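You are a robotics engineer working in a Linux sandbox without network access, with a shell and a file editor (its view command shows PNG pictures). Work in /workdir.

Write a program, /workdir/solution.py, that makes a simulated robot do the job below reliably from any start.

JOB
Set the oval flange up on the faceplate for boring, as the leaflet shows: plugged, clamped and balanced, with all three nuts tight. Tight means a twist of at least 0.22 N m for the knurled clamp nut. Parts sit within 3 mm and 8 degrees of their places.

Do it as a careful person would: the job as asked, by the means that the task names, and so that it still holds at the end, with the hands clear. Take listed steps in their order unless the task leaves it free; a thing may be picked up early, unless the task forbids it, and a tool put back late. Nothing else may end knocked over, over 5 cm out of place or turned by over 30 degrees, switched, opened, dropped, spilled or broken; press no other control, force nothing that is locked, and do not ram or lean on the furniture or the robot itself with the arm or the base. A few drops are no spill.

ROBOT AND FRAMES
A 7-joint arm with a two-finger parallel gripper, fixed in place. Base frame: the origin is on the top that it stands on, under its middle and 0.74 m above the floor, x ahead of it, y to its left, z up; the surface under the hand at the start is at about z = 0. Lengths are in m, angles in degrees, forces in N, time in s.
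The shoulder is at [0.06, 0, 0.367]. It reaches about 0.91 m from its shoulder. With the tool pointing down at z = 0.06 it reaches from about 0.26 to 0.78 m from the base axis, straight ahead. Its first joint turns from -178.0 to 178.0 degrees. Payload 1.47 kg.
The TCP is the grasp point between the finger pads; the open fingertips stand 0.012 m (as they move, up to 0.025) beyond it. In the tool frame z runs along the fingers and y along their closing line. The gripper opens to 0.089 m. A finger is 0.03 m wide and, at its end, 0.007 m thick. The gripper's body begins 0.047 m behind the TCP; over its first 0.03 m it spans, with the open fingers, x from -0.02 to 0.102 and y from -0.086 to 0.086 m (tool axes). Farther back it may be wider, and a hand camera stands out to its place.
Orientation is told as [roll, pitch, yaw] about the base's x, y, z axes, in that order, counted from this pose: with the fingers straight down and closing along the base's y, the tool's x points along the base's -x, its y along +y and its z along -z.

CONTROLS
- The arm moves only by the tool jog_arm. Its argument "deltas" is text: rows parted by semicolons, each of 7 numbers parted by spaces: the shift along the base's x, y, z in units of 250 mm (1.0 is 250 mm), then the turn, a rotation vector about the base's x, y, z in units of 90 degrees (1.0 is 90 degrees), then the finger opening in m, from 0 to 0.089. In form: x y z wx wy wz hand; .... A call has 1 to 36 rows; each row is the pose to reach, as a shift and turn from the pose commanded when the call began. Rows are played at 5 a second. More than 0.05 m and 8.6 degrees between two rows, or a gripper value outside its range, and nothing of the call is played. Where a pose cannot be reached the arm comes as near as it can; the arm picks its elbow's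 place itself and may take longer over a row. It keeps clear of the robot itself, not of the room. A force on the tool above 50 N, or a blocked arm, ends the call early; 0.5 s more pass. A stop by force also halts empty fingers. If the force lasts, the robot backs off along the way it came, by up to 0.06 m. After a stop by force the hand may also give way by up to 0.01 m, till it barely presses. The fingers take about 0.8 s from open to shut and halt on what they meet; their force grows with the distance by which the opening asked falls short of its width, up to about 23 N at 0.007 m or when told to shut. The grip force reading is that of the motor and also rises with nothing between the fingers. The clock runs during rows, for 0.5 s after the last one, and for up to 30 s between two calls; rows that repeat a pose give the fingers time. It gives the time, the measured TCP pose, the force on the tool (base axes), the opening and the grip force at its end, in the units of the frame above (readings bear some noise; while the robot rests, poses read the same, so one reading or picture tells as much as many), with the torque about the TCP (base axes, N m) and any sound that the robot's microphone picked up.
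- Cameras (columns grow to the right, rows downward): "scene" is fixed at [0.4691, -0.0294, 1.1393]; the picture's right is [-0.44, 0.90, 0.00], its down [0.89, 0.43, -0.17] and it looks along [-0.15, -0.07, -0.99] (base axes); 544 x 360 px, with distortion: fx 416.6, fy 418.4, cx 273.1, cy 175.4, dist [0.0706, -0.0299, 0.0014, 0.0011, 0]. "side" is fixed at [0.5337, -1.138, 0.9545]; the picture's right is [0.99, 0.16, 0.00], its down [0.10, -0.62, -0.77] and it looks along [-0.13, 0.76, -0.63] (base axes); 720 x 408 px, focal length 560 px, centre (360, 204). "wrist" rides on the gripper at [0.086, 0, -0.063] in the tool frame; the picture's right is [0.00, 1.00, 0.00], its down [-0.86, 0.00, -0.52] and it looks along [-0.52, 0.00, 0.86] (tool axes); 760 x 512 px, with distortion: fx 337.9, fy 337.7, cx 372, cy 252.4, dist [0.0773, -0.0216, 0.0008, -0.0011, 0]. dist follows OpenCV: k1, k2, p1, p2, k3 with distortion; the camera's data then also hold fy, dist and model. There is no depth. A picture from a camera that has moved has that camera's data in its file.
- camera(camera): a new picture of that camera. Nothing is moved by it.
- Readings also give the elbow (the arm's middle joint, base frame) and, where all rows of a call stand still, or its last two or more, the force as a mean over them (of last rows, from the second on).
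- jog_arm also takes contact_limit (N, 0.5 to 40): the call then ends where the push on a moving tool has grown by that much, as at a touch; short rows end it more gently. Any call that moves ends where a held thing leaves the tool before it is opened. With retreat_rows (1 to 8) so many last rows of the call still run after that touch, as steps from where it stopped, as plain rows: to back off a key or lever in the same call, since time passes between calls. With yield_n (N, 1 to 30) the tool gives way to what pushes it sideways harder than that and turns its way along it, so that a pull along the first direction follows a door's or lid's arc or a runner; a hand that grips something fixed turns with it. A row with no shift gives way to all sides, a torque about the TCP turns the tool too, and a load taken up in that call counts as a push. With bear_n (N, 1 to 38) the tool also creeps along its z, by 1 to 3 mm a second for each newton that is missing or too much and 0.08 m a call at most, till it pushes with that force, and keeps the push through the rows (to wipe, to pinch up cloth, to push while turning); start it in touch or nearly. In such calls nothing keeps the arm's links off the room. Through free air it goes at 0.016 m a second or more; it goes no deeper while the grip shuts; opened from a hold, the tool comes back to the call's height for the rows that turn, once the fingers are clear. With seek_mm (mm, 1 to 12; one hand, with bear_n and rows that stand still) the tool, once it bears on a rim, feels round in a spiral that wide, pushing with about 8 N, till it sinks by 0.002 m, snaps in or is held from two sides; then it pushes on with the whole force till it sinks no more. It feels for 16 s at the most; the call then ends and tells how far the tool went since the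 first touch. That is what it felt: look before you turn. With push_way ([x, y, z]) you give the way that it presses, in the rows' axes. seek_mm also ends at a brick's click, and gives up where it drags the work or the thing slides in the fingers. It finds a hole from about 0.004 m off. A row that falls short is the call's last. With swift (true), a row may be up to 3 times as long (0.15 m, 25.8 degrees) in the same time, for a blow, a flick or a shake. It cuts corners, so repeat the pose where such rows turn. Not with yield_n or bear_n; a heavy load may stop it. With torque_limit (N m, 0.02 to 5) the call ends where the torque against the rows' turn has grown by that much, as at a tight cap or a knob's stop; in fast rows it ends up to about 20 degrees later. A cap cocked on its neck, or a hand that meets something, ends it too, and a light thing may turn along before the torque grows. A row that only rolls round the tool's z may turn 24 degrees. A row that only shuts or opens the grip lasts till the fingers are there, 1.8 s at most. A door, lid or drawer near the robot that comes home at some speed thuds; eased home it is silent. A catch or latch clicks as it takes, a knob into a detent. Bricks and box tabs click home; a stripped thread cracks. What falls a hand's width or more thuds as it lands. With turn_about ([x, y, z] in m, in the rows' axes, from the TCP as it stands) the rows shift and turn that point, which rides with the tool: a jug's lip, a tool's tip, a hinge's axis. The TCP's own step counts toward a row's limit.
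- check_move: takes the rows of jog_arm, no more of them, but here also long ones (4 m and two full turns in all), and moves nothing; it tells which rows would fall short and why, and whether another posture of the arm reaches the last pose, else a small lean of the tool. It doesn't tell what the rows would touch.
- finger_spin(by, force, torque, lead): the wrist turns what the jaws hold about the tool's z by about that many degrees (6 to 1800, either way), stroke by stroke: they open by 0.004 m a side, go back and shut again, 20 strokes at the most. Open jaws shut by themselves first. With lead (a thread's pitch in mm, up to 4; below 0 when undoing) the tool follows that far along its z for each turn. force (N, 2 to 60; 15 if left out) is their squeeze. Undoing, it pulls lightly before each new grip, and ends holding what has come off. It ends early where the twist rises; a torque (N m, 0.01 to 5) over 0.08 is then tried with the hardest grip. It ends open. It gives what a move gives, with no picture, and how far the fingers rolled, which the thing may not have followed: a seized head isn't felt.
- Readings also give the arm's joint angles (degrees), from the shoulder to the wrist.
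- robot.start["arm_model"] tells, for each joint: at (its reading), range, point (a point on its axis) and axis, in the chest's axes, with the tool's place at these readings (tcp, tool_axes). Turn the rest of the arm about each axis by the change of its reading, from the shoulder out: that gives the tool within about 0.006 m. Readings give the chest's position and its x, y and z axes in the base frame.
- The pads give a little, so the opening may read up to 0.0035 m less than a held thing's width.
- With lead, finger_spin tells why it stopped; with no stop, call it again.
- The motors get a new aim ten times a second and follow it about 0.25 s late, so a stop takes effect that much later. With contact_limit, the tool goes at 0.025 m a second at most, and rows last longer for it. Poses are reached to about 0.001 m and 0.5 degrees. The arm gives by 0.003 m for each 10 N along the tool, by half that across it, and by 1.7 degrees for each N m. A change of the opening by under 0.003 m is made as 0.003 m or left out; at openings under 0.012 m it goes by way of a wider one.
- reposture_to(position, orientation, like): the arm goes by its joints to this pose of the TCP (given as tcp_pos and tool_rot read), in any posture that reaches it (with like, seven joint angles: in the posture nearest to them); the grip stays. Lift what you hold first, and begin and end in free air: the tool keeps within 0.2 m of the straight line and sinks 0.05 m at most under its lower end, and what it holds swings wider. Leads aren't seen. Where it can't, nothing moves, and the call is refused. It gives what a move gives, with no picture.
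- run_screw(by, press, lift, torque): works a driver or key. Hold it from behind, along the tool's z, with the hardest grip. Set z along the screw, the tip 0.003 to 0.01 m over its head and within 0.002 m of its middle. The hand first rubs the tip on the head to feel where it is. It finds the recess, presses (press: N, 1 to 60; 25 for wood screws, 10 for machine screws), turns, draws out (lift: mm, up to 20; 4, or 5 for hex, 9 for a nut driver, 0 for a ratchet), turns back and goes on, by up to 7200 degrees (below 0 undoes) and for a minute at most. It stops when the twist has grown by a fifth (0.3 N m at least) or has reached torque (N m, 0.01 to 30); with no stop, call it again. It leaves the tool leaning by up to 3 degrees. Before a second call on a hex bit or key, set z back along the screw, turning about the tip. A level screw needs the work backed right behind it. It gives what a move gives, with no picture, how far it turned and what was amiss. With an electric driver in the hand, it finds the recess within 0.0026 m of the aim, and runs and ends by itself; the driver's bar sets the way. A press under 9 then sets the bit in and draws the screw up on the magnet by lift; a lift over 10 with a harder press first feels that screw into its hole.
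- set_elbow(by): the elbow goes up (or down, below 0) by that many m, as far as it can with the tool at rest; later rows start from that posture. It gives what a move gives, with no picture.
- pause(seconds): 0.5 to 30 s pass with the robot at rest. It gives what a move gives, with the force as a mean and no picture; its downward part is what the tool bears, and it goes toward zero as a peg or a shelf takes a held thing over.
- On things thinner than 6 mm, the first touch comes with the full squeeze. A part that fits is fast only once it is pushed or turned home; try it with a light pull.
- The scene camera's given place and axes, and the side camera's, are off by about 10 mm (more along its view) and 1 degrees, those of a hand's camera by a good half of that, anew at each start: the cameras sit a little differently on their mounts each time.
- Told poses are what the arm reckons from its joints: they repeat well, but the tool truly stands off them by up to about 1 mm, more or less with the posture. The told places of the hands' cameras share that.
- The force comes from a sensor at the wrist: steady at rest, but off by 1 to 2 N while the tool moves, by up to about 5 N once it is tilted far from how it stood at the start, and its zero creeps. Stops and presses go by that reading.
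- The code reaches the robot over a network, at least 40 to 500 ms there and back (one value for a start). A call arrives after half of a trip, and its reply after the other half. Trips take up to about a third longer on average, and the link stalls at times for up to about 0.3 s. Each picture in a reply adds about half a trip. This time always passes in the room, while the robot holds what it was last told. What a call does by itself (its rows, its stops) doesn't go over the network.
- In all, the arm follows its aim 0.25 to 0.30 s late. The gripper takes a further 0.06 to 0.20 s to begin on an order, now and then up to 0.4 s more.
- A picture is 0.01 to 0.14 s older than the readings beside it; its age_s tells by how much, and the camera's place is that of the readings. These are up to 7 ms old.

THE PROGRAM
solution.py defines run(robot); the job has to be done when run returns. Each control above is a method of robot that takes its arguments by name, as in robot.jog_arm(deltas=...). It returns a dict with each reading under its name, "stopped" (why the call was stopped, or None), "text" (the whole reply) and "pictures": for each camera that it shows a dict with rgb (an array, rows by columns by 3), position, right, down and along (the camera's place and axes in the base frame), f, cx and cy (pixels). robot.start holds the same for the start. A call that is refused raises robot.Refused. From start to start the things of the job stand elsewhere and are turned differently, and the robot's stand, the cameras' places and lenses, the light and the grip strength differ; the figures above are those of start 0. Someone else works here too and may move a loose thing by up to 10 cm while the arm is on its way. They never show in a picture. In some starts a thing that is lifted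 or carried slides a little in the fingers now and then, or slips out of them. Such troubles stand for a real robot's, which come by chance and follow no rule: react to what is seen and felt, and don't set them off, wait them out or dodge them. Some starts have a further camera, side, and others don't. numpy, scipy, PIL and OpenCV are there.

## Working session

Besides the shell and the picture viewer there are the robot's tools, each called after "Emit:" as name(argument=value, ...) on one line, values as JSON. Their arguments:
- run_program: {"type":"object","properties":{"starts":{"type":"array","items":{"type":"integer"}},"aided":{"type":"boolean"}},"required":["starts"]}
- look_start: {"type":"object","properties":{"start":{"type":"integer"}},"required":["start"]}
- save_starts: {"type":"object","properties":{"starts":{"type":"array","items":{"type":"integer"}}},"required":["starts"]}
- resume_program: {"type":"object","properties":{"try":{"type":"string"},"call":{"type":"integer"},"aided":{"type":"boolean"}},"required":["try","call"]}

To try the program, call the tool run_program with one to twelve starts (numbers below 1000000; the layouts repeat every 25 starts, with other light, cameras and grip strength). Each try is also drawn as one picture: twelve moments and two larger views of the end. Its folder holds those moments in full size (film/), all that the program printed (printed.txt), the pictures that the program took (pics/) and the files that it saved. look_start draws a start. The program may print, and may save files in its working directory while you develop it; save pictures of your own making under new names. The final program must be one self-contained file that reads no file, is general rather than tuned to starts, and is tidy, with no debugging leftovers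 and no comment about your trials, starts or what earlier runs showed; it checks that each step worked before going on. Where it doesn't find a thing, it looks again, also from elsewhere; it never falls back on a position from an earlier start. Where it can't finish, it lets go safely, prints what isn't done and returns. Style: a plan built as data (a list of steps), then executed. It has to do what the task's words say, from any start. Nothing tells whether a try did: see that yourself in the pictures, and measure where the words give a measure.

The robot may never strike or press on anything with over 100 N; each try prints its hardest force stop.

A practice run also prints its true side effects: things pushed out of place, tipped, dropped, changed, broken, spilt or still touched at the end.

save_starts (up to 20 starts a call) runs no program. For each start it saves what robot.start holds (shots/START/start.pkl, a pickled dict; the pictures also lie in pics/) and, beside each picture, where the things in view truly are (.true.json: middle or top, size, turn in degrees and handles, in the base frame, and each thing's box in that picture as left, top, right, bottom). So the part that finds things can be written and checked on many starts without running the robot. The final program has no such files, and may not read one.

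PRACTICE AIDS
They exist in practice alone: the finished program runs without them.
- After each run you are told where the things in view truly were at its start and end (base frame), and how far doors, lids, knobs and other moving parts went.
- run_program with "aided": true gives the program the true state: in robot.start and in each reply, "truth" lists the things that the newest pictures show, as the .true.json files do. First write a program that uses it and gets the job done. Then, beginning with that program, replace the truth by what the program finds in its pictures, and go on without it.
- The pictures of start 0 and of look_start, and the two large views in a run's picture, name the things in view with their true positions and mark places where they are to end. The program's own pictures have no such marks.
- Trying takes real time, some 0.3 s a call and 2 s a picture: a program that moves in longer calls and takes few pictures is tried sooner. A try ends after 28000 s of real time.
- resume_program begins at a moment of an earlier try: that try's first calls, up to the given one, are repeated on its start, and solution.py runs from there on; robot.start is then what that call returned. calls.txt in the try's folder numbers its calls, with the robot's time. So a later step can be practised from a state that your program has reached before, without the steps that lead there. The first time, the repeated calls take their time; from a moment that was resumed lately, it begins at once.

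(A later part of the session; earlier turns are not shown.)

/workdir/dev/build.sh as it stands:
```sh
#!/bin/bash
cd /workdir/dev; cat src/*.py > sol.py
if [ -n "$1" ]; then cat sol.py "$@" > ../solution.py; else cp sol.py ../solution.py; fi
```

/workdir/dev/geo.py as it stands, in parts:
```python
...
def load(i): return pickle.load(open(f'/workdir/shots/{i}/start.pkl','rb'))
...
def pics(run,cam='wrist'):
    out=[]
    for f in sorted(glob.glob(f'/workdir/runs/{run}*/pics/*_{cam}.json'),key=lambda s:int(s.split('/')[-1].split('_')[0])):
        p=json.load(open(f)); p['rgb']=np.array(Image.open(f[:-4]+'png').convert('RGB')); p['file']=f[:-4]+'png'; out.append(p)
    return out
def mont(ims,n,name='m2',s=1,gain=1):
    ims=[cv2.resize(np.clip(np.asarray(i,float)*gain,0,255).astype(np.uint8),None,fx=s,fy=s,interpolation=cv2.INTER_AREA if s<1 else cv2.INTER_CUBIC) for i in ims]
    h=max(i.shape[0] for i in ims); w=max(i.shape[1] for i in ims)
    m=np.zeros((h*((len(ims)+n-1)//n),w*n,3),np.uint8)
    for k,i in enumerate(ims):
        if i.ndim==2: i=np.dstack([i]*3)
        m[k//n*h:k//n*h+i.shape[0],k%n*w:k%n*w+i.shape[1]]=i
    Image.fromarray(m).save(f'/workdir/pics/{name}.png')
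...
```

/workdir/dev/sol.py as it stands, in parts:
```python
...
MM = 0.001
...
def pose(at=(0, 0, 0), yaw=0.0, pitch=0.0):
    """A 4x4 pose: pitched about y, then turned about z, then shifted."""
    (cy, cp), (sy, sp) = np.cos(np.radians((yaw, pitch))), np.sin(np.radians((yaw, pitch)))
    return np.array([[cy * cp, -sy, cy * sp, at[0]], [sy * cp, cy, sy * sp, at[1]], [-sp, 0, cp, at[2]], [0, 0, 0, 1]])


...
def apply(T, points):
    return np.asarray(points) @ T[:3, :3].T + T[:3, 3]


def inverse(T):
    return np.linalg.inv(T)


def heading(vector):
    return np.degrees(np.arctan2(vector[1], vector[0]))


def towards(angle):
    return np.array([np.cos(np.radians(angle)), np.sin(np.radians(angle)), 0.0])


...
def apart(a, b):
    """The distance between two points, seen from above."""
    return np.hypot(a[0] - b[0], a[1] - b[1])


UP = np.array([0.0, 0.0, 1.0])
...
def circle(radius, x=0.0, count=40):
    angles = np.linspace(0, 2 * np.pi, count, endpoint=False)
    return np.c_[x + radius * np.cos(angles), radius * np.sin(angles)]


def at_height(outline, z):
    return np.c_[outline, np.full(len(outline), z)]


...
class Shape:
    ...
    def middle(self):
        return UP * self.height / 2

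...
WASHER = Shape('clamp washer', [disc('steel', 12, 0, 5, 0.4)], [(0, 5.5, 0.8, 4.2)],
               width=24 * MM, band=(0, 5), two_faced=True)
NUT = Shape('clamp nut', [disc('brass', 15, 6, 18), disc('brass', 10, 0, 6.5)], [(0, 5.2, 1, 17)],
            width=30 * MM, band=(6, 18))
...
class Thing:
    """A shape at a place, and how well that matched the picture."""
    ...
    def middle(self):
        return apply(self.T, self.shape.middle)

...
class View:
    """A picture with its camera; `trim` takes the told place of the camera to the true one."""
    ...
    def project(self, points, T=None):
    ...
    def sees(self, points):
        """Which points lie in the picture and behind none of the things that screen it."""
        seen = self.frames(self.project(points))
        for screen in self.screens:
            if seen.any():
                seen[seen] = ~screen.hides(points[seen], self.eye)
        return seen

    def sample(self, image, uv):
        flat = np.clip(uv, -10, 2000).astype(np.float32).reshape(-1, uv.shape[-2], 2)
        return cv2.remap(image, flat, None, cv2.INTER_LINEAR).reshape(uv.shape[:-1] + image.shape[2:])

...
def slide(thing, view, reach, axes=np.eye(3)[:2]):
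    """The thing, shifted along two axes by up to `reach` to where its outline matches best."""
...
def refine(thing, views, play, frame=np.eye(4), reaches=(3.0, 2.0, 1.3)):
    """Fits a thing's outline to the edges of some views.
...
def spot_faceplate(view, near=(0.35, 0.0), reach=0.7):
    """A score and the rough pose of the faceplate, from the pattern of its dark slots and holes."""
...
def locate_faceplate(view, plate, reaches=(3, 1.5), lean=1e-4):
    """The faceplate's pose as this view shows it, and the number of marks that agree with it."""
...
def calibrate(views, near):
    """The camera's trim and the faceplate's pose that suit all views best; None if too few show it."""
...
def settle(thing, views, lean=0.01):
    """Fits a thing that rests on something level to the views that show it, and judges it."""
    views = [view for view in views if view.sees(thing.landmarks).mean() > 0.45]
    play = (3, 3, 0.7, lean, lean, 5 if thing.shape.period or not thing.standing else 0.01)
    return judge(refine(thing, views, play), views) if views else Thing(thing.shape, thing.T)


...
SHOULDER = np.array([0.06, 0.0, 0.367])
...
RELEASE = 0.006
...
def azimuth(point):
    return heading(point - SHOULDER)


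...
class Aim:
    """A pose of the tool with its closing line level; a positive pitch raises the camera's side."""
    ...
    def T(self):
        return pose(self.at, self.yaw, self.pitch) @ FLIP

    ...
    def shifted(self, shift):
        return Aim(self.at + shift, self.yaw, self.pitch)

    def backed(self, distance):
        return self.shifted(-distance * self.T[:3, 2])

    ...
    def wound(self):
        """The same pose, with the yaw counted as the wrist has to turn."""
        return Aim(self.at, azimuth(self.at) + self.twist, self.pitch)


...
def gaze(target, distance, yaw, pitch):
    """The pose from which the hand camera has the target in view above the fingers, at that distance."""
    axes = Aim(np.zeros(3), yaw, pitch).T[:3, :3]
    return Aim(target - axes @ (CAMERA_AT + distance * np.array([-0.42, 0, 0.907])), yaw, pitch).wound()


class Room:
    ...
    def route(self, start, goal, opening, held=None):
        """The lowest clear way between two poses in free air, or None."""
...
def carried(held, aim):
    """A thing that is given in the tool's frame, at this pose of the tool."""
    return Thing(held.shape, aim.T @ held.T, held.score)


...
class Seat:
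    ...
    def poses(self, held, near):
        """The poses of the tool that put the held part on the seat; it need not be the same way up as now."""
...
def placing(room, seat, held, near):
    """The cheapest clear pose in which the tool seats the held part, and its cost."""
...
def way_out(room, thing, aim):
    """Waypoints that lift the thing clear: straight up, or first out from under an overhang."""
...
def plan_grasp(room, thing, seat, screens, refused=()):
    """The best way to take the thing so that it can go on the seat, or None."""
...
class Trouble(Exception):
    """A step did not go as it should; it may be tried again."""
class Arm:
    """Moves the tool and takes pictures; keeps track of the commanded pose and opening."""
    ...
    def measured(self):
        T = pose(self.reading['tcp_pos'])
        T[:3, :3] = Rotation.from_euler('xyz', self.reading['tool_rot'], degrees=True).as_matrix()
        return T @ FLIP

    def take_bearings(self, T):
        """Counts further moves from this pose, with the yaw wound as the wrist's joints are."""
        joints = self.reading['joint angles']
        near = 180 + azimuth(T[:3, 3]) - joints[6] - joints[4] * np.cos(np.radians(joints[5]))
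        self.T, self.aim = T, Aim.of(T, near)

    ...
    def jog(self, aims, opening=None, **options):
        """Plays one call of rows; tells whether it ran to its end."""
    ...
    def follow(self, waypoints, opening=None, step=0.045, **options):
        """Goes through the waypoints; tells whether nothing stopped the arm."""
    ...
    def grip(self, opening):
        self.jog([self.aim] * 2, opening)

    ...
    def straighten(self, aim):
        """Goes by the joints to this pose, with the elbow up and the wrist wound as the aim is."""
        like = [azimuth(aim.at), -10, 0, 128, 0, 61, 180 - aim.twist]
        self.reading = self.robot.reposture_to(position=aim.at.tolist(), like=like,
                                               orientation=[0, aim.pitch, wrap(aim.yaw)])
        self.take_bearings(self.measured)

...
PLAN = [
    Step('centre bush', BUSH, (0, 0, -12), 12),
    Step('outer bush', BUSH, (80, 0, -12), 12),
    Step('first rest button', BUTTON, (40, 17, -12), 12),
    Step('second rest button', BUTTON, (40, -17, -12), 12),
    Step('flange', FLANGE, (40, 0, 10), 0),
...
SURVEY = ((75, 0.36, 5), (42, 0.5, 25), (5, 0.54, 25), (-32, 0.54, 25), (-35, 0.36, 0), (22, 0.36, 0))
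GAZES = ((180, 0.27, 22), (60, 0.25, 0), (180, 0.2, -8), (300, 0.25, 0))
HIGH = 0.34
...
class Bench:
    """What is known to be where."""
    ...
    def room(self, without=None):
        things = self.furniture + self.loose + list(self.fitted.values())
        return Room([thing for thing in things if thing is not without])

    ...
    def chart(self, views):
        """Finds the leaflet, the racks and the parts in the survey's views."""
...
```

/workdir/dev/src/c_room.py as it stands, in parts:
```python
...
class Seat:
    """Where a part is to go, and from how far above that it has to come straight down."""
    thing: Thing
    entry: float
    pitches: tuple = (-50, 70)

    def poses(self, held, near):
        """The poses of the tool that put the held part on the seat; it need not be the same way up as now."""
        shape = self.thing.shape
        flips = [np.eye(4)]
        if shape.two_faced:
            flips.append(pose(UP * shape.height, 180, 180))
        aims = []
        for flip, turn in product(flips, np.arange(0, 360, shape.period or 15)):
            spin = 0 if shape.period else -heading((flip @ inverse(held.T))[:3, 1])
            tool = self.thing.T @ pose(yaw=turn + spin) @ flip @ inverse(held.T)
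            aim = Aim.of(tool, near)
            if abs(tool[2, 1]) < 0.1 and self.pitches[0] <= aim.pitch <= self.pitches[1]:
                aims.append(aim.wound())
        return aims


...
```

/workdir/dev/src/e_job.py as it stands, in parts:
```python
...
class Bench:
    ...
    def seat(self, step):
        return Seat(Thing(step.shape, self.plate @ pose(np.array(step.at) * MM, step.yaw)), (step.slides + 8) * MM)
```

```bash
cd /workdir/dev; cat > src/f_job.py <<'E'


class Job:
    def __init__(self, robot):
        self.robot = robot
        self.arm = Arm(robot)
        self.bench = None
        self.held = None

    # -------------------------------------------------------- surveying

    def sweep(self, goal):
        """Goes round the shoulder to a pose high above the bench."""
        start = self.arm.aim
        way = []
        for share in np.linspace(0, 1, int(abs(azimuth(goal.at) - azimuth(start.at)) / 10) + 2)[1:]:
            turn, reach, z, yaw, pitch = np.average(
                [(azimuth(aim.at), apart(aim.at, SHOULDER), aim.at[2], aim.yaw, aim.pitch) for aim in (start, goal)],
                axis=0, weights=(1 - share, share))
            way.append(Aim(SHOULDER * (1, 1, 0) + reach * towards(turn) + z * UP, yaw, pitch))
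        self.arm.follow(way, 0.0)

    def survey(self):
        arm = self.arm
        score, rough = max((spot_faceplate(View(picture)) for picture in self.robot.start['pictures'].values()),
                           key=lambda spot: spot[0])
        arm.follow([Aim(np.r_[arm.aim.at[:2], max(HIGH, arm.aim.at[2])], arm.aim.yaw)], 0.0)
        arm.straighten(Aim(arm.aim.at, azimuth(arm.aim.at) + 180))
        way = azimuth(rough[:3, 3])
        views = []
        for turn, reach, pitch in SURVEY:
            self.sweep(Aim(SHOULDER * (1, 1, 0) + reach * towards(way + turn) + HIGH * UP, way + turn + 180, pitch))
            views.append(arm.look())
        self.sweep(Aim(np.r_[rough[:2, 3], 0.3], way + 180))
        for twist, distance, pitch in GAZES:
            self.sweep(gaze(rough[:3, 3], distance, way + twist, pitch))
            views.append(arm.look())
        arm.trim, plate = calibrate(views, rough)
        greys = []
        for view in views:
            view.T = view.told @ arm.trim
            ring = apply(plate, at_height(circle(0.07), MM))
            greys += list(view.sample(view.chroma, view.project(ring))[view.sees(ring)])
        arm.neutral = np.median(greys, axis=0)
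        for view in views:
            view.neutral = arm.neutral
        self.bench = Bench(plate)
        self.bench.chart(views)

    # -------------------------------------------------------- moving and looking

    def travel(self, goal, opening=None):
        arm = self.arm
        way = self.bench.room().route(arm.aim, goal, max(arm.opening, opening or 0, arm.width), self.held)
        if way is None:
            raise Trouble('no clear way')
        if not arm.follow(way, opening):
            raise Trouble('stopped on the way')

    def look(self):
        view = self.arm.look()
        view.screens += self.bench.furniture
        return view

    # -------------------------------------------------------- steps

    def fetch(self, step):
        arm, bench = self.arm, self.bench
        seat = bench.seat(step)
        plans = [(plan_grasp(bench.room(thing), thing, seat, bench.furniture), thing)
                 for thing in bench.loose if thing.shape is step.shape]
        grasp, thing = min((plan for plan in plans if plan[0]), key=lambda plan: plan[0].cost)
        self.travel(grasp.hover, grasp.opening)
        view = self.look()
        seen = settle(slide(thing, view, 0.005), [view])
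        log('seen', step.what, seen.score, (seen.middle - thing.middle) / MM, 'grasp', grasp.cost, grasp.aim.twist, grasp.aim.pitch, grasp.opening)
        shift = (seen.middle - thing.middle) * (1, 1, 0)
        aim = grasp.aim.shifted(shift)
        arm.follow([aim.backed(0.04)])
        arm.follow([aim], contact_limit=6)
        arm.grip(0)
        bench.loose.remove(thing)
        self.held = Thing(step.shape, inverse(aim.T) @ pose(shift) @ thing.T)
        arm.follow([waypoint.shifted(shift) for waypoint in grasp.way_out], step=0.015)
        self.check_hold()

    def check_hold(self):
        view = self.look()
        guess = carried(self.held, self.arm.aim)
        seen = refine(slide(guess, view, 0.003, self.arm.T[:3, :2].T), [view], (1.5, 0.7, 1, 0.3, 3, 1), self.arm.T)
        held = Thing(seen.shape, inverse(self.arm.T) @ seen.T, seen.score)
        log('hold', seen.score, (held.middle - self.held.middle) / MM, Rotation.from_matrix(held.T[:3, :3] @ self.held.T[:3, :3].T).as_rotvec(degrees=True))
        self.held = held
        return view

    def fit(self, step):
        arm, bench = self.arm, self.bench
        seat = bench.seat(step)
        _, aim = placing(bench.room(), seat, self.held, arm.aim.yaw)
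        self.travel(aim.shifted(UP * seat.entry))
        view = self.check_hold()
        view.screens += list(bench.fitted.values()) + [carried(self.held, arm.aim)]
        plate, count = locate_faceplate(view, bench.plate)
        log('plate', count, (plate - bench.plate)[:3, 3] / MM, heading(plate[:, 0]) - heading(bench.plate[:, 0]))
        seat = bench.seat(step)
        aim = min(seat.poses(self.held, aim.yaw), key=aim.turn_from).shifted((plate - bench.plate)[:3, 3] * (1, 1, 0))
        arm.follow([aim.shifted(UP * (seat.entry - 4 * MM))])
        arm.follow([aim.shifted(-UP * 2 * MM)], contact_limit=6)
        log('left', (arm.measured[:3, 3] - aim.at) / MM)
        if arm.measured[2, 3] - aim.at[2] > 1.5 * MM and step.shape is not NUT:
            arm.jog([arm.aim] * 5, bear_n=15, seek_mm=3, push_way=[0, 0, -1])
            log('left', (arm.measured[:3, 3] - aim.at) / MM)
        if step.shape is NUT:
            for _ in range(4):
                arm.reading = self.robot.finger_spin(by=1440, lead=1.5, torque=0.35)
                log('left', (arm.measured[:3, 3] - aim.at) / MM)
                if 'twist' in arm.reading['text'].split('\n')[0]:
                    break
            arm.take_bearings(arm.measured)
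        arm.grip(step.shape.width + RELEASE)
        self.held = None
        arm.follow([arm.aim.backed(0.06)])
        view = self.look()
        view.screens += list(bench.fitted.values())
        seen = refine(seat.thing, [view], (1, 1, 1, 1, 1, 2))
        log('seated', seen.score, (seen.middle - seat.thing.middle) / MM)
        bench.fitted[step] = seat.thing
E
cat > dbg.py <<'E'


# ---- debug
import pickle, os, time, traceback
_LOG = open('log.txt', 'w')
def _f(x):
    if isinstance(x, (float, np.floating)): return '%.2f' % x if abs(x) > 0.1 else '%.3f' % x
    if isinstance(x, np.ndarray): return '[' + ' '.join('%.1f' % v for v in x.ravel()) + ']'
    return str(x)
def log(*a): print(*map(_f, a), file=_LOG, flush=True)
class Spy:
    def __init__(s, r): s.r = r; s.start = r.start; s.Refused = r.Refused; s.n = 0; s.pic = 0
    def __getattr__(s, name):
        def call(**k):
            try: out = getattr(s.r, name)(**k)
            except Exception as e: log('  #', s.n, name, 'REFUSED', e); raise
            s.n += 1
            opt = {a: b for a, b in k.items() if a not in ('deltas', 'position', 'orientation', 'like', 'camera')}
            if name == 'camera': s.pic += 1; log('  #', s.n, 'pic', s.pic)
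            elif name == 'check_move': log('  #', s.n, name, out['text'][:150])
            else:
                head = out['text'].split('time_s')[0].strip().replace('\n', ' | ')
                log('  #', s.n, name[:3], k.get('deltas', '').count(';') + 1, opt or '', 't%.0f' % out['time_s'], np.array(out['tcp_pos']) * 1000, 'F', np.array(out['ft_force']), 'w%.1f' % (out['grip_width'] * 1000), 'q3 %.0f q7 %.0f' % (out['joint angles'][2], out['joint angles'][6]), head if out['stopped'] or opt or name != 'jog_arm' else '', [l for l in out['text'].split('\n') if 'sound' in l or 'heard' in l] or '')
            return out
        return call
E
cat > exp2.py <<'E'
def run(robot):
    job=Job(Spy(robot)); job.survey()
    for step in PLAN[:17]:
        log('==',step.what)
        try:
            job.fetch(step); job.fit(step)
        except Exception: log(traceback.format_exc()); break
E
cat > t15.py <<'E'
from tr import *
import time,sys
SH={s.name:s for s in globals().values() if isinstance(s,Shape)}
def bench(i):
    p,f,l=pickle.load(open(f'bench{i}.pkl','rb')); B=Bench(p); B.furniture=[Thing(SH[n],T) for n,T in f]; B.loose=[Thing(SH[n],T,s) for n,T,s in l if s>.5]; return B
if __name__=='__main__':
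  for i in map(int,sys.argv[1:]):
    B=bench(i); at=gaze(B.plate[:3,3],.25,azimuth(B.plate[:3,3])+180,0); out=[]; t0=time.time()
    for step in PLAN:
        seat=B.seat(step)
        plans=[(plan_grasp(B.room(t),t,seat,B.furniture),t) for t in B.loose if t.shape is step.shape]
        ok=[p for p in plans if p[0]]
        if not ok:
            out.append(f'{step.what} NONE{[t.middle.round(3) for _,t in plans]}')
            if plans: B.loose.remove(plans[0][1])
        else:
            g,t=min(ok,key=lambda p:p[0].cost); r1=B.room().route(at,g.hover,g.opening); B.loose.remove(t)
            held=Thing(t.shape,inverse(g.aim.T)@t.T); c,a=placing(B.room(),seat,held,g.aim.yaw); r2=B.room().route(g.way_out[-1],a.shifted(UP*seat.entry),t.shape.width,held); at=a.backed(.06)
            out.append('%s %.0f p%d%s%s'%(step.what.split()[-1][:4],g.cost,g.aim.pitch,'' if r1 else ' R1!',' h%d'%(100*max(w.at[2] for w in r2)) if r2 else ' R2!'))
        B.fitted[step]=seat.thing
    print(i,'t%.0f'%(time.time()-t0),'|'.join(out))
E
./build.sh dbg.py exp2.py; python t15.py 0 1
```

```text
0 t83 bush 4 p0 h9|bush 5 p0 h13|butt 5 p0 h13|butt 5 p0 h13|flan 1 p0 h16|plug 3 p-10 h12|plug 3 p-10 h16|post 2 p0 h13|post 2 p0 h13|stra 3 p0 h12|stra 3 p0 h13|weig 3 p0 h13|weig 3 p0 h13|wash 4 p0 h13|wash 4 p0 h13|weight washer NONE[array([ 0.65, -0.32,  0.02])]|nut 1 p0 h13|nut 1 p0 h13|nut 2 p-10 h16
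1 t99 bush 4 p0 h13|bush 7 p0 h13|butt 5 p0 h13|butt 6 p0 h13|flan 3 p0 h16|plug 2 p0 h12|plug 3 p0 h16|post 1 p0 h9|post 1 p0 h13|stra 3 p0 h12|stra 3 p0 h12|weig 2 p0 h13|weig 2 p0 h13|wash 4 p0 h13|wash 5 p10 h13|weight washer NONE[array([ 0.72, -0.35,  0.02])]|nut 1 p0 h13|nut 3 p20 h13|nut 5 p30 h16
```

```bash
cd /workdir/dev; python - <<'E'
s=open('src/e_job.py').read()
s=s.replace('''        return Seat(Thing(step.shape, self.plate @ pose(np.array(step.at) * MM, step.yaw)), (step.slides + 8) * MM)''','''        return Seat(Thing(step.shape, self.plate @ pose(np.array(step.at) * MM, step.yaw)), (step.slides + 8) * MM,
                    3 * MM if step.shape is WASHER else 0)''')
open('src/e_job.py','w').write(s)
s=open('src/c_room.py').read()
s=s.replace('''    entry: float
''','''    entry: float
    drop: float = 0.0
''').replace('''aims.append(aim.wound())''','''aims.append(aim.shifted(UP * self.drop).wound())''')
open('src/c_room.py','w').write(s)
E
./build.sh dbg.py exp2.py
```

```text
(no output)
```

Emit:
run_program(starts=[0])

```text
start 0: the program ran to its end; ended at 735 s after 269 calls; force stops 0; side effects: none; picture: runs/008_start0/film.png
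truly, at the start (base frame, m): oval flange middle [0.416, 0.078, 0.014], turned -138.0 degrees; locating bush middle [0.159, 0.264, 0.011], turned -63.0 degrees; rest button middle [0.342, -0.206, 0.011], turned 26.0 degrees; red locating plug middle [0.27, -0.052, 0.021], turned -75.0 degrees; heel post middle [0.222, 0.242, 0.021], turned -21.0 degrees; blue strap clamp middle [0.289, 0.219, 0.005], turned 118.0 degrees; locating bush middle [0.336, 0.187, 0.011], turned 144.0 degrees; rest button middle [0.294, 0.144, 0.011], turned 160.0 degrees; red locating plug middle [0.254, -0.125, 0.021], turned 146.0 degrees; heel post middle [0.346, 0.274, 0.021], turned 38.0 degrees; blue strap clamp middle [0.256, 0.371, 0.005], turned 121.0 degrees; large balance weight middle [0.688, -0.21, 0.007], turned -70.0 degrees; small balance weight middle [0.545, -0.341, 0.007], turned 9.0 degrees; thick clamp washer middle [0.585, -0.246, 0.023], turned -46.0 degrees; thick clamp washer middle [0.619, -0.28, 0.023], turned -46.0 degrees; thick clamp washer middle [0.652, -0.315, 0.023], turned -46.0 degrees
truly, at the end (base frame, m): oval flange middle [0.435, -0.116, 0.07], turned 135.0 degrees; rest button middle [0.447, -0.105, 0.045], turned 161.0 degrees; red locating plug middle [0.463, -0.145, 0.067], turned -75.0 degrees; heel post middle [0.382, -0.169, 0.055], turned -36.0 degrees; blue strap clamp middle [0.399, -0.152, 0.073], turned 135.0 degrees; locating bush middle [0.407, -0.088, 0.045], turned 139.0 degrees; rest button middle [0.243, 0.169, 0.008], turned 168.0 degrees; red locating plug middle [0.406, -0.088, 0.067], turned 145.0 degrees; heel post middle [0.487, -0.064, 0.055], turned 42.0 degrees; blue strap clamp middle [0.472, -0.08, 0.073],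 turned -46.0 degrees; large balance weight middle [0.356, -0.037, 0.053], turned -66.0 degrees; small balance weight middle [0.356, -0.037, 0.067], turned 4.0 degrees; thick clamp washer middle [0.466, -0.086, 0.081], turned 26.0 degrees; thick clamp washer middle [0.403, -0.147, 0.081], turned 29.0 degrees; thick clamp washer middle [0.356, -0.037, 0.077], turned -47.0 degrees; knurled clamp nut middle [0.462, -0.238, 0.009], turned 142.0 degrees
```

```bash
cd /workdir/runs/008_start0; ls; sed -n '24,75p' log.txt | cut -c1-210; grep -v '#' log.txt | tail -n +25 | cut -c1-140
```

```text
calls.txt
film
film.png
log.txt
pics
printed.txt
solution.py
== centre bush
  # 24 jog 12  t71 [336.0 186.0 112.1] F [-0.3 -0.4 -0.1] w38.1 q3 114 q7 -35  
  # 25 pic 11
seen centre bush 0.85 [0.3 0.2 -0.1] grasp 4.41 196.05 0 0.038
  # 26 jog 2  t72 [336.4 186.2 77.8] F [-0.2 0.0 0.1] w38.1 q3 136 q7 -50  
  # 27 jog 2 {'contact_limit': 6} t75 [335.8 186.9 37.9] F [-0.3 -0.1 -0.1] w38.1 q3 150 q7 -64  
  # 28 jog 2  t76 [335.8 186.8 37.9] F [-0.2 -0.1 0.2] w26.1 q3 150 q7 -64  
  # 29 jog 5  t78 [335.9 186.5 86.7] F [-0.3 -0.2 -0.1] w26.1 q3 132 q7 -46  
  # 30 pic 12
hold 0.76 [-0.1 0.8 0.1] [-0.1 -0.9 0.0]
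  # 31 jog 13  t82 [406.1 -88.5 91.7] F [-0.1 0.4 -0.6] w26.1 q3 128 q7 -93  
  # 32 pic 13
hold 0.81 [-0.0 -0.0 0.1] [0.1 -0.1 0.0]
plate 202 [0.0 -0.1 0.5] 0.044
  # 33 jog 2  t83 [405.9 -88.1 87.6] F [-0.4 -0.1 -0.3] w26.1 q3 130 q7 -95  
  # 34 jog 2 {'contact_limit': 6} t85 [406.6 -88.2 71.7] F [-0.2 -0.4 0.6] w26.1 q3 136 q7 -99  
left [0.5 0.3 0.1]
  # 35 jog 2  t86 [406.5 -88.1 71.6] F [-0.4 -0.3 0.2] w32.1 q3 136 q7 -99  
  # 36 jog 3  t87 [405.5 -88.8 131.7] F [-0.5 0.1 0.1] w32.1 q3 106 q7 -80  
  # 37 pic 14
seated 0.90 [0.5 0.1 -0.4]
== outer bush
  # 38 jog 19  t97 [160.3 263.9 112.4] F [-0.1 -0.6 0.3] w38.1 q3 154 q7 5  
  # 39 pic 15
seen outer bush 0.88 [-0.2 -0.0 -0.2] grasp 4.60 180.93 0 0.038
  # 40 jog 2  t98 [159.5 264.0 77.5] F [-0.5 -0.5 0.3] w38.1 q3 158 q7 -15  
  # 41 jog 2 {'contact_limit': 6} t101 [160.6 263.7 37.9] F [-0.4 -0.2 0.0] w38.1 q3 176 q7 -43  
  # 42 jog 2  t102 [160.6 263.5 37.9] F [-0.3 -0.6 0.4] w26.1 q3 176 q7 -43  
  # 43 jog 5  t104 [159.6 263.5 86.5] F [-0.4 -0.2 -0.6] w26.1 q3 133 q7 -17  
  # 44 pic 16
hold 0.80 [0.2 1.0 0.1] [-0.3 -0.6 0.0]
  # 45 jog 26  t111 [463.0 -144.2 91.4] F [-0.2 -0.1 -0.3] w26.1 q3 134 q7 -82  
  # 46 pic 17
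hold 0.82 [-0.0 -0.1 0.0] [0.2 -0.1 -0.0]
plate 200 [0.1 -0.2 0.0] 0.034
  # 47 jog 2  t112 [462.4 -145.8 87.8] F [-0.6 0.2 -0.6] w26.1 q3 135 q7 -83  
  # 48 jog 2 {'contact_limit': 6} t114 [462.9 -145.5 71.7] F [-0.5 -0.3 0.5] w26.1 q3 138 q7 -85  
left [0.2 -0.4 0.1]
  # 49 jog 2  t115 [462.8 -145.4 71.7] F [-0.4 -0.4 0.0] w32.1 q3 138 q7 -85  
  # 50 jog 3  t117 [461.7 -145.9 131.7] F [-0.3 -0.5 -0.2] w32.1 q3 124 q7 -77  
  # 51 pic 18
seated 0.90 [0.2 -0.7 -0.2]
== first rest button
  # 52 jog 17  t135 [358.7 -198.2 129.8] F [-0.3 -0.1 -0.2] w29.1 q3 99 q7 24  
  # 53 jog 7  t137 [343.1 -205.9 112.5] F [-0.4 -0.2 0.2] w29.1 q3 102 q7 38  
  # 54 pic 19
seen first rest button 0.84 [-0.5 0.3 0.0] grasp 4.77 96.08 0 0.030
  # 55 jog 2  t139 [341.1 -205.0 77.1] F [-0.5 -0.2 0.2] w29.1 q3 113 q7 33  
  # 56 jog 2 {'contact_limit': 6} t141 [340.9 -204.8 37.3] F [-0.4 -0.1 0.0] w29.1 q3 122 q7 27  
  # 57 jog 2  t143 [340.9 -204.7 37.3] F [-0.2 0.0 0.5] w17.7 q3 122 q7 27  
  # 58 jog 5  t144 [340.9 -205.2 86.3] F [-0.6 0.2 -0.3] w17.7 q3 110 q7 35  
  # 59 pic 20
hold 0.000 [-0.9 -3.0 -0.0] [-0.0 -0.0 -0.0]
plate 227 [-0.2 -0.2 -0.2] 0.037
left [-0.4 0.3 -1.3]
seated 0.058 [-0.0 -0.1 0.1]
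== flange
seen flange 0.70 [-0.1 -0.1 -0.1] grasp 1.15 207.78 0 0.044
hold 0.63 [0.1 0.8 -0.3] [-0.2 1.0 0.1]
hold 0.57 [-0.1 -0.1 0.1] [-0.1 0.0 -0.1]
plate 117 [-0.3 -0.1 -0.2] 0.12
left [-0.7 0.2 1.0]
seated 0.65 [-0.1 0.5 -0.2]
== centre plug
seen centre plug 0.84 [-0.4 -0.4 -0.2] grasp 2.66 182.79 -10 0.030
hold 0.57 [0.9 0.1 0.2] [0.3 0.3 -0.1]
hold 0.50 [0.1 -0.1 -0.1] [0.2 0.3 -0.1]
plate 199 [-0.3 -0.2 -0.3] 0.069
left [-0.4 -0.1 -1.4]
seated 0.87 [0.4 -0.5 -0.9]
== outer plug
seen outer plug 0.78 [-0.3 -0.3 -0.1] grasp 2.74 164.22 -10 0.030
hold 0.53 [0.5 0.3 -0.0] [-0.2 0.5 -0.1]
hold 0.41 [0.0 -0.0 0.0] [0.1 0.2 0.0]
plate 118 [-0.4 -0.2 -0.2] -0.041
left [-0.4 0.1 -0.9]
seated 0.72 [-0.9 -0.3 0.2]
== first heel post
seen first heel post 0.63 [0.1 -0.2 0.0] grasp 1.59 176.36 0 0.032
hold 0.69 [0.8 1.0 -0.0] [-0.2 0.2 0.0]
hold 0.64 [-0.1 -0.1 0.0] [0.2 0.1 -0.0]
plate 178 [-0.2 -0.3 -0.1] -0.006
left [0.2 0.9 0.5]
seated 0.65 [-0.1 0.1 0.1]
== second heel post
seen second heel post 0.69 [-0.1 -0.1 0.0] grasp 1.94 184.03 0 0.032
hold 0.73 [-1.1 0.9 -0.1] [-0.1 0.4 0.0]
hold 0.73 [0.1 0.0 0.0] [-0.1 0.4 0.0]
plate 130 [-0.2 0.0 0.0] 0.087
left [0.1 0.2 0.0]
seated 0.63 [-0.1 0.0 0.1]
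== first strap
seen first strap 0.94 [-0.2 -0.1 -0.3] grasp 3.17 148.81 0 0.036
hold 0.85 [0.1 0.9 0.7] [-0.1 0.1 -0.0]
hold 0.79 [-0.2 -0.2 0.2] [-0.3 0.0 0.0]
plate 173 [-0.5 0.2 0.0] 0.056
left [-0.6 0.9 0.0]
seated 0.90 [0.0 0.6 0.2]
== second strap
seen second strap 0.94 [-0.4 -0.5 -0.2] grasp 2.67 164.52 0 0.036
hold 0.88 [-0.6 0.9 0.5] [-0.0 0.0 -0.2]
hold 0.87 [-0.2 -0.0 0.3] [0.1 -0.1 0.0]
plate 176 [-0.2 -0.1 0.2] 0.042
left [-0.0 0.5 -0.2]
seated 0.93 [0.2 0.2 -0.2]
== large weight
seen large weight 0.95 [-0.5 -0.5 -0.1] grasp 2.53 178.50 0 0.068
hold 0.90 [0.0 0.9 0.5] [-0.0 -0.5 0.0]
hold 0.90 [-0.1 -0.0 0.2] [0.0 -0.1 0.0]
plate 195 [-0.4 -0.3 -0.3] 0.054
left [0.7 0.0 0.1]
seated 0.93 [0.6 -0.2 -0.1]
== small weight
seen small weight 0.94 [-1.0 -1.1 0.0] grasp 2.59 175.09 0 0.054
hold 0.87 [0.2 0.9 0.8] [-0.1 0.2 0.0]
hold 0.86 [-0.3 -0.0 0.3] [-0.1 -0.1 0.0]
plate 181 [-0.2 -0.3 0.1] 0.062
left [-0.6 0.4 0.1]
seated 0.81 [-0.0 0.3 0.2]
== first clamp washer
seen first clamp washer 0.90 [-0.2 -0.3 -0.1] grasp 3.82 175.12 0 0.036
hold 0.71 [0.3 0.8 0.1] [0.1 -0.1 -0.0]
hold 0.62 [-0.2 -0.0 0.2] [-0.2 -0.1 0.0]
plate 172 [-0.1 -0.3 -0.3] 0.007
left [-0.4 -0.1 -1.6]
seated 0.75 [-0.3 -0.7 0.2]
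== second clamp washer
seen second clamp washer 0.90 [-0.7 -0.5 -0.1] grasp 3.71 176.67 0 0.036
hold 0.76 [-0.2 0.8 0.2] [0.1 0.3 0.0]
hold 0.69 [-0.2 0.0 0.1] [0.2 0.1 0.0]
plate 146 [-0.1 -0.1 0.1] 0.025
left [-0.4 0.1 -2.2]
seated 0.68 [-0.7 -0.1 0.2]
== weight washer
seen weight washer 0.89 [-0.6 -0.7 -0.1] grasp 5.10 178.04 0 0.036
hold 0.75 [-0.4 0.8 -0.0] [-0.2 0.3 -0.0]
hold 0.70 [-0.1 -0.0 0.0] [0.0 -0.2 -0.0]
plate 178 [-0.3 -0.3 -0.1] 0.075
left [-0.4 0.5 -1.2]
seated 0.88 [-0.3 0.2 0.2]
== first clamp nut
seen first clamp nut 0.91 [-0.2 -0.5 0.1] grasp 1.49 182.49 0 0.042
hold 0.83 [-0.4 0.8 -0.4] [-0.4 -0.5 0.0]
hold 0.87 [0.1 0.0 -0.1] [-0.1 -0.0 -0.0]
plate 130 [-0.2 -0.3 -0.2] 0.094
left [-0.2 -0.3 9.2]
left [-0.8 -0.0 6.1]
left [-1.4 0.4 3.5]
left [-1.2 0.6 2.6]
left [-1.3 0.3 3.1]
seated 0.92 [-0.2 -0.4 0.3]
```

View /workdir/runs/008_start0/film.png

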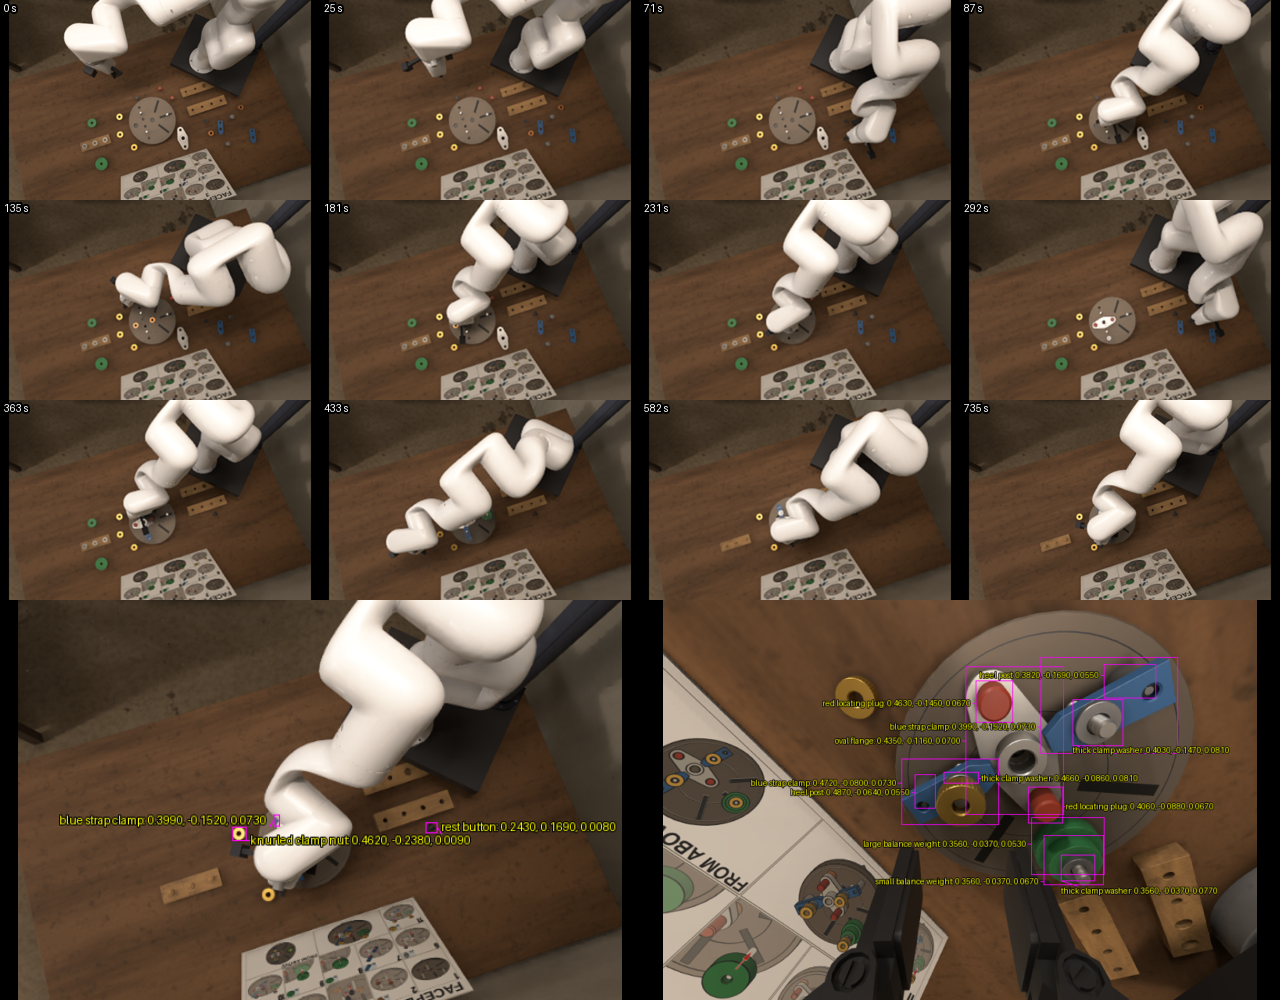

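```bash
cd /workdir/runs/008_start0; sed -n '1,23p' log.txt | grep -v pic| cut -c1-150; grep -A14 '== second rest' log.txt | cut -c1-200;  grep -A40 '== first clamp nut' log.txt | tail -14| cut -c1-420; ls -l --time-style=full-iso pics/*wrist.png | awk '{print substr($7,4,5)}' | tr '\n' ' '; ls -ld --time-style=full-iso ../007_start2[5-9]/pics/*_wrist.png | awk '{print substr($7,4,5)}' | tr '\n' ' '
```

```text
  # 1 jog 2  t5 [332.8 -317.9 339.9] F [0.1 0.1 0.0] w10.8 q3 3 q7 130  
  # 2 rep 1  t8 [333.2 -318.1 339.7] F [-0.2 0.0 0.3] w0.0 q3 -3 q7 1  
  # 3 jog 25  t14 [220.8 322.8 340.3] F [-0.2 0.0 0.1] w0.0 q3 41 q7 -22  
  # 5 jog 9  t17 [491.9 252.0 340.3] F [-0.9 -0.5 0.8] w0.0 q3 40 q7 -12  
  # 7 jog 9  t20 [595.2 -63.5 339.6] F [-1.1 -0.5 0.0] w0.0 q3 22 q7 -2  
  # 9 jog 9  t22 [450.6 -372.8 339.7] F [-0.7 -0.1 -0.2] w0.0 q3 2 q7 0  
  # 11 jog 6  t24 [306.7 -261.1 339.6] F [-0.2 0.2 0.3] w0.0 q3 -1 q7 1  
  # 13 jog 13  t28 [413.1 65.0 340.7] F [-0.3 -0.5 0.5] w0.0 q3 24 q7 -9  
  # 15 jog 7  t30 [412.4 -72.5 299.7] F [-0.4 -0.3 0.1] w0.0 q3 14 q7 -5  
  # 16 jog 4  t32 [370.9 -63.7 223.2] F [-0.9 -0.1 0.1] w0.0 q3 13 q7 -12  
  # 18 jog 17  t36 [399.6 -87.1 209.4] F [-0.3 0.0 -0.1] w0.0 q3 53 q7 101  
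  # 20 jog 17  t41 [426.3 -74.6 162.1] F [0.4 -0.2 0.1] w0.0 q3 48 q7 6  
  # 22 jog 17  t45 [406.1 -54.0 208.3] F [-0.7 -0.3 -0.1] w0.0 q3 36 q7 -126  
== second rest button
  # 68 jog 13  t168 [294.4 142.8 112.4] F [-0.6 -0.4 0.0] w29.7 q3 76 q7 -26  
  # 69 pic 23
seen second rest button 0.80 [-0.3 -0.1 -0.0] grasp 5.04 178.62 0 0.030
  # 70 jog 2  t170 [294.9 143.5 77.3] F [-0.3 -0.1 -0.4] w29.7 q3 20 q7 10  
  # 71 jog 2 {'contact_limit': 6} t173 [295.2 143.9 37.8] F [-0.3 -0.5 -0.2] w29.7 q3 -2 q7 22  
  # 72 jog 2  t174 [295.0 143.8 37.8] F [-0.1 -0.4 -0.2] w0.0 q3 -2 q7 22  
  # 73 jog 5  t176 [295.2 143.8 87.0] F [-0.4 -0.3 0.2] w0.0 q3 27 q7 5  
  # 74 pic 24
hold -0.006 [-0.9 2.7 -0.0] [-0.2 0.0 0.0]
  # 75 jog 17  t181 [422.1 -126.8 91.9] F [-0.3 -0.4 0.0] w0.0 q3 1 q7 -49  
  # 76 pic 25
hold 0.000 [-0.9 -3.0 -0.0] [-0.0 -0.0 -0.0]
plate 227 [-0.2 -0.2 -0.2] 0.037
  # 77 jog 2  t182 [424.3 -128.3 87.0] F [-0.2 -0.1 -0.3] w0.0 q3 1 q7 -49  
  # 262 jog 2 {'contact_limit': 6} t518 [466.5 -86.2 123.0] F [-0.4 -0.1 0.1] w30.0 q3 -44 q7 15  
left [-0.2 -0.3 9.2]
  # 263 fin 1 {'by': 1440, 'lead': 1.5, 'torque': 0.35} t582 [465.9 -85.9 119.9] F [-0.6 -0.1 0.2] w44.7 q3 -55 q7 176  
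left [-0.8 -0.0 6.1]
  # 264 fin 1 {'by': 1440, 'lead': 1.5, 'torque': 0.35} t644 [465.3 -85.5 117.3] F [-0.3 -0.4 0.0] w44.7 q3 -44 q7 172  
left [-1.4 0.4 3.5]
  # 265 fin 1 {'by': 1440, 'lead': 1.5, 'torque': 0.35} t680 [465.5 -85.3 116.4] F [-0.5 -0.8 0.2] w45.3 q3 -25 q7 52  
left [-1.2 0.6 2.6]
  # 266 fin 1 {'by': 1440, 'lead': 1.5, 'torque': 0.35} t732 [465.4 -85.6 116.9] F [-0.6 -0.4 0.3] w45.3 q3 -21 q7 52  
left [-1.3 0.3 3.1]
  # 267 jog 2  t733 [465.4 -85.6 116.9] F [-0.6 0.0 -0.1] w36.0 q3 -21 q7 53  
  # 268 jog 3  t734 [465.6 -87.0 177.0] F [-0.1 -0.1 -0.1] w36.0 q3 -25 q7 59  
  # 269 pic 78
seated 0.92 [-0.2 -0.4 0.3]
00:00 00:00 00:00 00:00 00:00 00:00 00:00 00:00 00:00 00:00 00:00 00:00 00:00 00:00 00:00 00:00 00:00 00:00 00:00 00:00 00:00 00:00 00:00 00:00 00:00 00:00 00:00 00:00 00:00 00:00 00:00 00:00 00:00 00:00 00:00 00:00 00:00 00:00 00:00 00:00 00:00 00:00 00:00 00:00 00:00 00:00 00:00 00:00 00:00 00:00 00:00 00:00 00:00 00:00 00:00 00:00 00:00 00:00 00:00 00:00 00:00 00:00 00:00 00:00 00:00 00:00 00:00 00:00 00:00 00:00 00:00 00:00 00:00 00:00 00:00 00:00 00:00 00:00 00:00 00:00 00:00 00:00 00:00 00:00 00:00 00:00 00:00 00:00 00:00 00:00 00:00 00:00 00:00 00:00 00:00 00:00 00:00 00:00 00:00 00:00 00:00 00:00 00:00 00:00 00:00 00:00 00:00 00:00 00:00 00:00 00:00 00:00 00:00 00:00 00:00 00:00 00:00 00:00 00:00 00:00 00:00 00:00 00:00 00:00 00:00 00:00 00:00 00:00 00:00 00:00 00:00 00:00 00:00 00:00 
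```

```bash
cd /workdir/runs/008_start0; head -5 calls.txt | cut -c1-200; tail -8 calls.txt | cut -c1-300; cd /workdir/dev; python -c "
import geo
P=geo.pics('008_start0'); print(len(P), list(P[5].keys()))
geo.mont([P[k]['rgb'] for k in (22,23,24,25,27,28)],3,s=0.7)
"
```

```text
1 5.0 s jog_arm
2 8.4 s reposture_to
3 14.1 s jog_arm
4 14.4 s camera
5 17.0 s jog_arm
262 517.8 s jog_arm
263 582.3 s finger_spin
264 644.0 s finger_spin
265 680.1 s finger_spin
266 732.0 s finger_spin
267 733.1 s jog_arm
268 734.4 s jog_arm
269 734.5 s camera
79 ['position', 'right', 'down', 'along', 'f', 'cx', 'cy', 'fy', 'dist', 'model', 'age_s', 'rgb', 'file']
```

View /workdir/pics/m2.png

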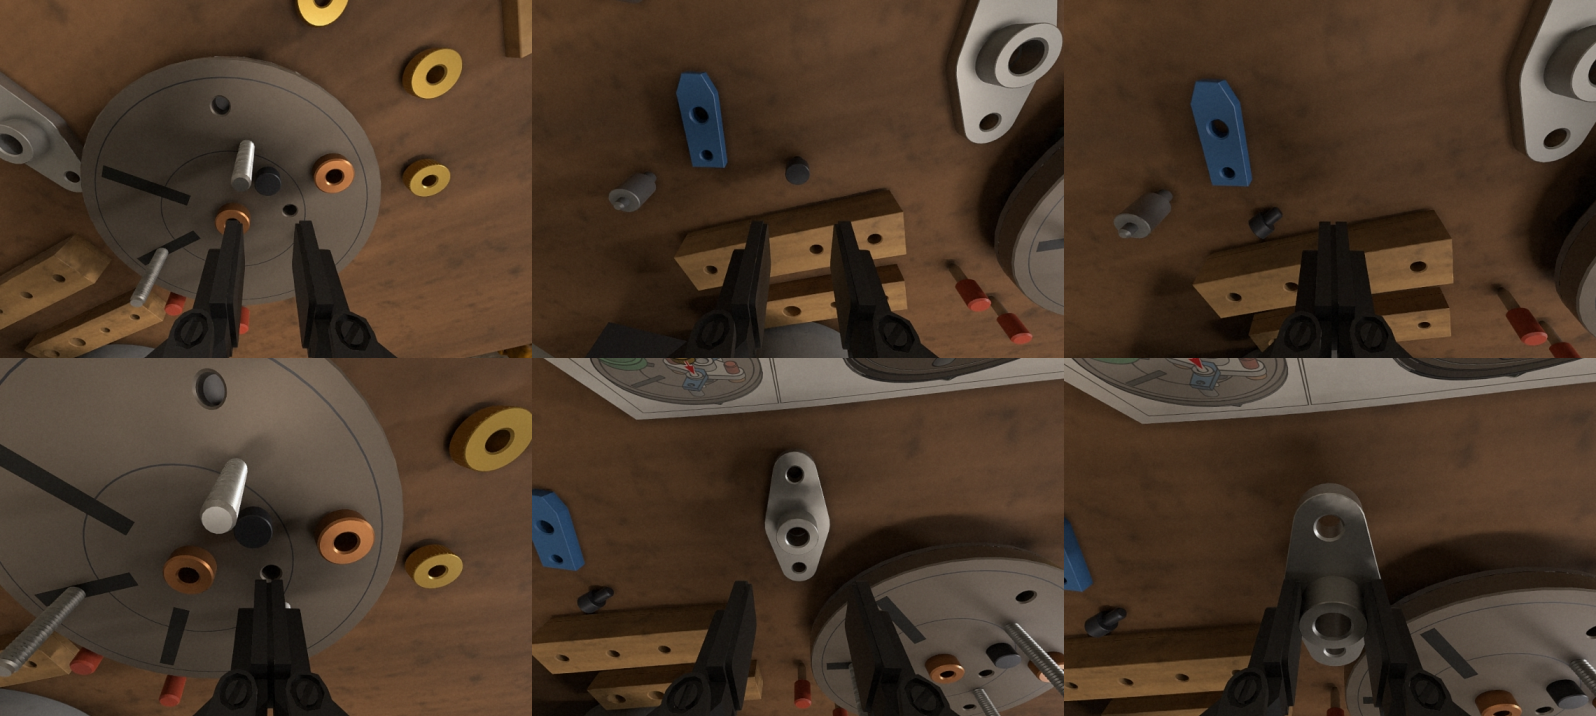

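```bash
cd /workdir/dev
python - <<'E'
s=open('dbg.py').read()
s=s.replace("            try: out = getattr","            t0 = time.time()\n            try: out = getattr").replace("            s.n += 1\n","            s.n += 1; s.real[name] = s.real.get(name, 0) + time.time() - t0\n").replace("s.pic = 0","s.pic = 0; s.real = {}; s.t0 = time.time()")
s=s.replace("'q3 %.0f q7 %.0f' % (out['joint angles'][2], out['joint angles'][6])","'q', *['%.0f' % q for q in out['joint angles']]")
open('dbg.py','w').write(s)
E
cat > exp3.py <<'E'
def run(robot):
    r=Spy(robot); arm=Arm(r); arm.opening=0.030; arm.look()
    a=Aim(np.array([.295,.1437,.0378]),arm.aim.yaw)
    arm.follow([a.backed(.04)]); arm.look()
    arm.follow([a],contact_limit=6); arm.look()
    arm.grip(0); arm.look()
    arm.follow([a.backed(.1)]); 
    log(r.real)
    for tw in (100,260):
        arm.follow([Aim(np.array([.35,0,.16]),tw/2+100),Aim(np.array([.42,-.15,.14]),tw)])
        arm.reading=r.set_elbow(by=0.3); log(arm.reading['text'],arm.reading['elbow'])
    log(r.real)
E
./build.sh dbg.py exp3.py
```

```text
(no output)
```

Emit:
resume_program(try="008_start0", call=68)

```text
start 0: the program ran to its end; ended at 188 s after 13 calls; force stops 0; side effects: none; picture: runs/009_start0/film.png
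truly, at the start (base frame, m): oval flange middle [0.416, 0.078, 0.014], turned -138.0 degrees; locating bush middle [0.159, 0.264, 0.011], turned -63.0 degrees; rest button middle [0.342, -0.206, 0.011], turned 26.0 degrees; red locating plug middle [0.27, -0.052, 0.021], turned -75.0 degrees; heel post middle [0.222, 0.242, 0.021], turned -21.0 degrees; blue strap clamp middle [0.289, 0.219, 0.005], turned 118.0 degrees; locating bush middle [0.336, 0.187, 0.011], turned 144.0 degrees; rest button middle [0.294, 0.144, 0.011], turned 160.0 degrees; red locating plug middle [0.254, -0.125, 0.021], turned 146.0 degrees; heel post middle [0.346, 0.274, 0.021], turned 38.0 degrees; blue strap clamp middle [0.256, 0.371, 0.005], turned 121.0 degrees; large balance weight middle [0.688, -0.21, 0.007], turned -70.0 degrees; small balance weight middle [0.545, -0.341, 0.007], turned 9.0 degrees; thick clamp washer middle [0.585, -0.246, 0.023], turned -46.0 degrees; thick clamp washer middle [0.619, -0.28, 0.023], turned -46.0 degrees; thick clamp washer middle [0.652, -0.315, 0.023], turned -46.0 degrees
truly, at the end (base frame, m): oval flange middle [0.416, 0.078, 0.014], turned -138.0 degrees; locating bush middle [0.463, -0.145, 0.045], turned -102.0 degrees; rest button middle [0.447, -0.105, 0.045], turned 161.0 degrees; red locating plug middle [0.27, -0.052, 0.021], turned -75.0 degrees; heel post middle [0.222, 0.242, 0.021], turned -21.0 degrees; blue strap clamp middle [0.289, 0.219, 0.005], turned 118.0 degrees; locating bush middle [0.407, -0.088, 0.045], turned 139.0 degrees; rest button middle [0.243, 0.169, 0.008], turned 168.0 degrees; red locating plug middle [0.254, -0.125, 0.021], turned 146.0 degrees; heel post middle [0.346, 0.274, 0.021], turned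 38.0 degrees; blue strap clamp middle [0.256, 0.371, 0.005], turned 121.0 degrees; large balance weight middle [0.688, -0.21, 0.007], turned -70.0 degrees; small balance weight middle [0.545, -0.341, 0.007], turned 9.0 degrees; thick clamp washer middle [0.585, -0.246, 0.023], turned -46.0 degrees; thick clamp washer middle [0.619, -0.28, 0.023], turned -46.0 degrees; thick clamp washer middle [0.652, -0.315, 0.023], turned -46.0 degrees
```

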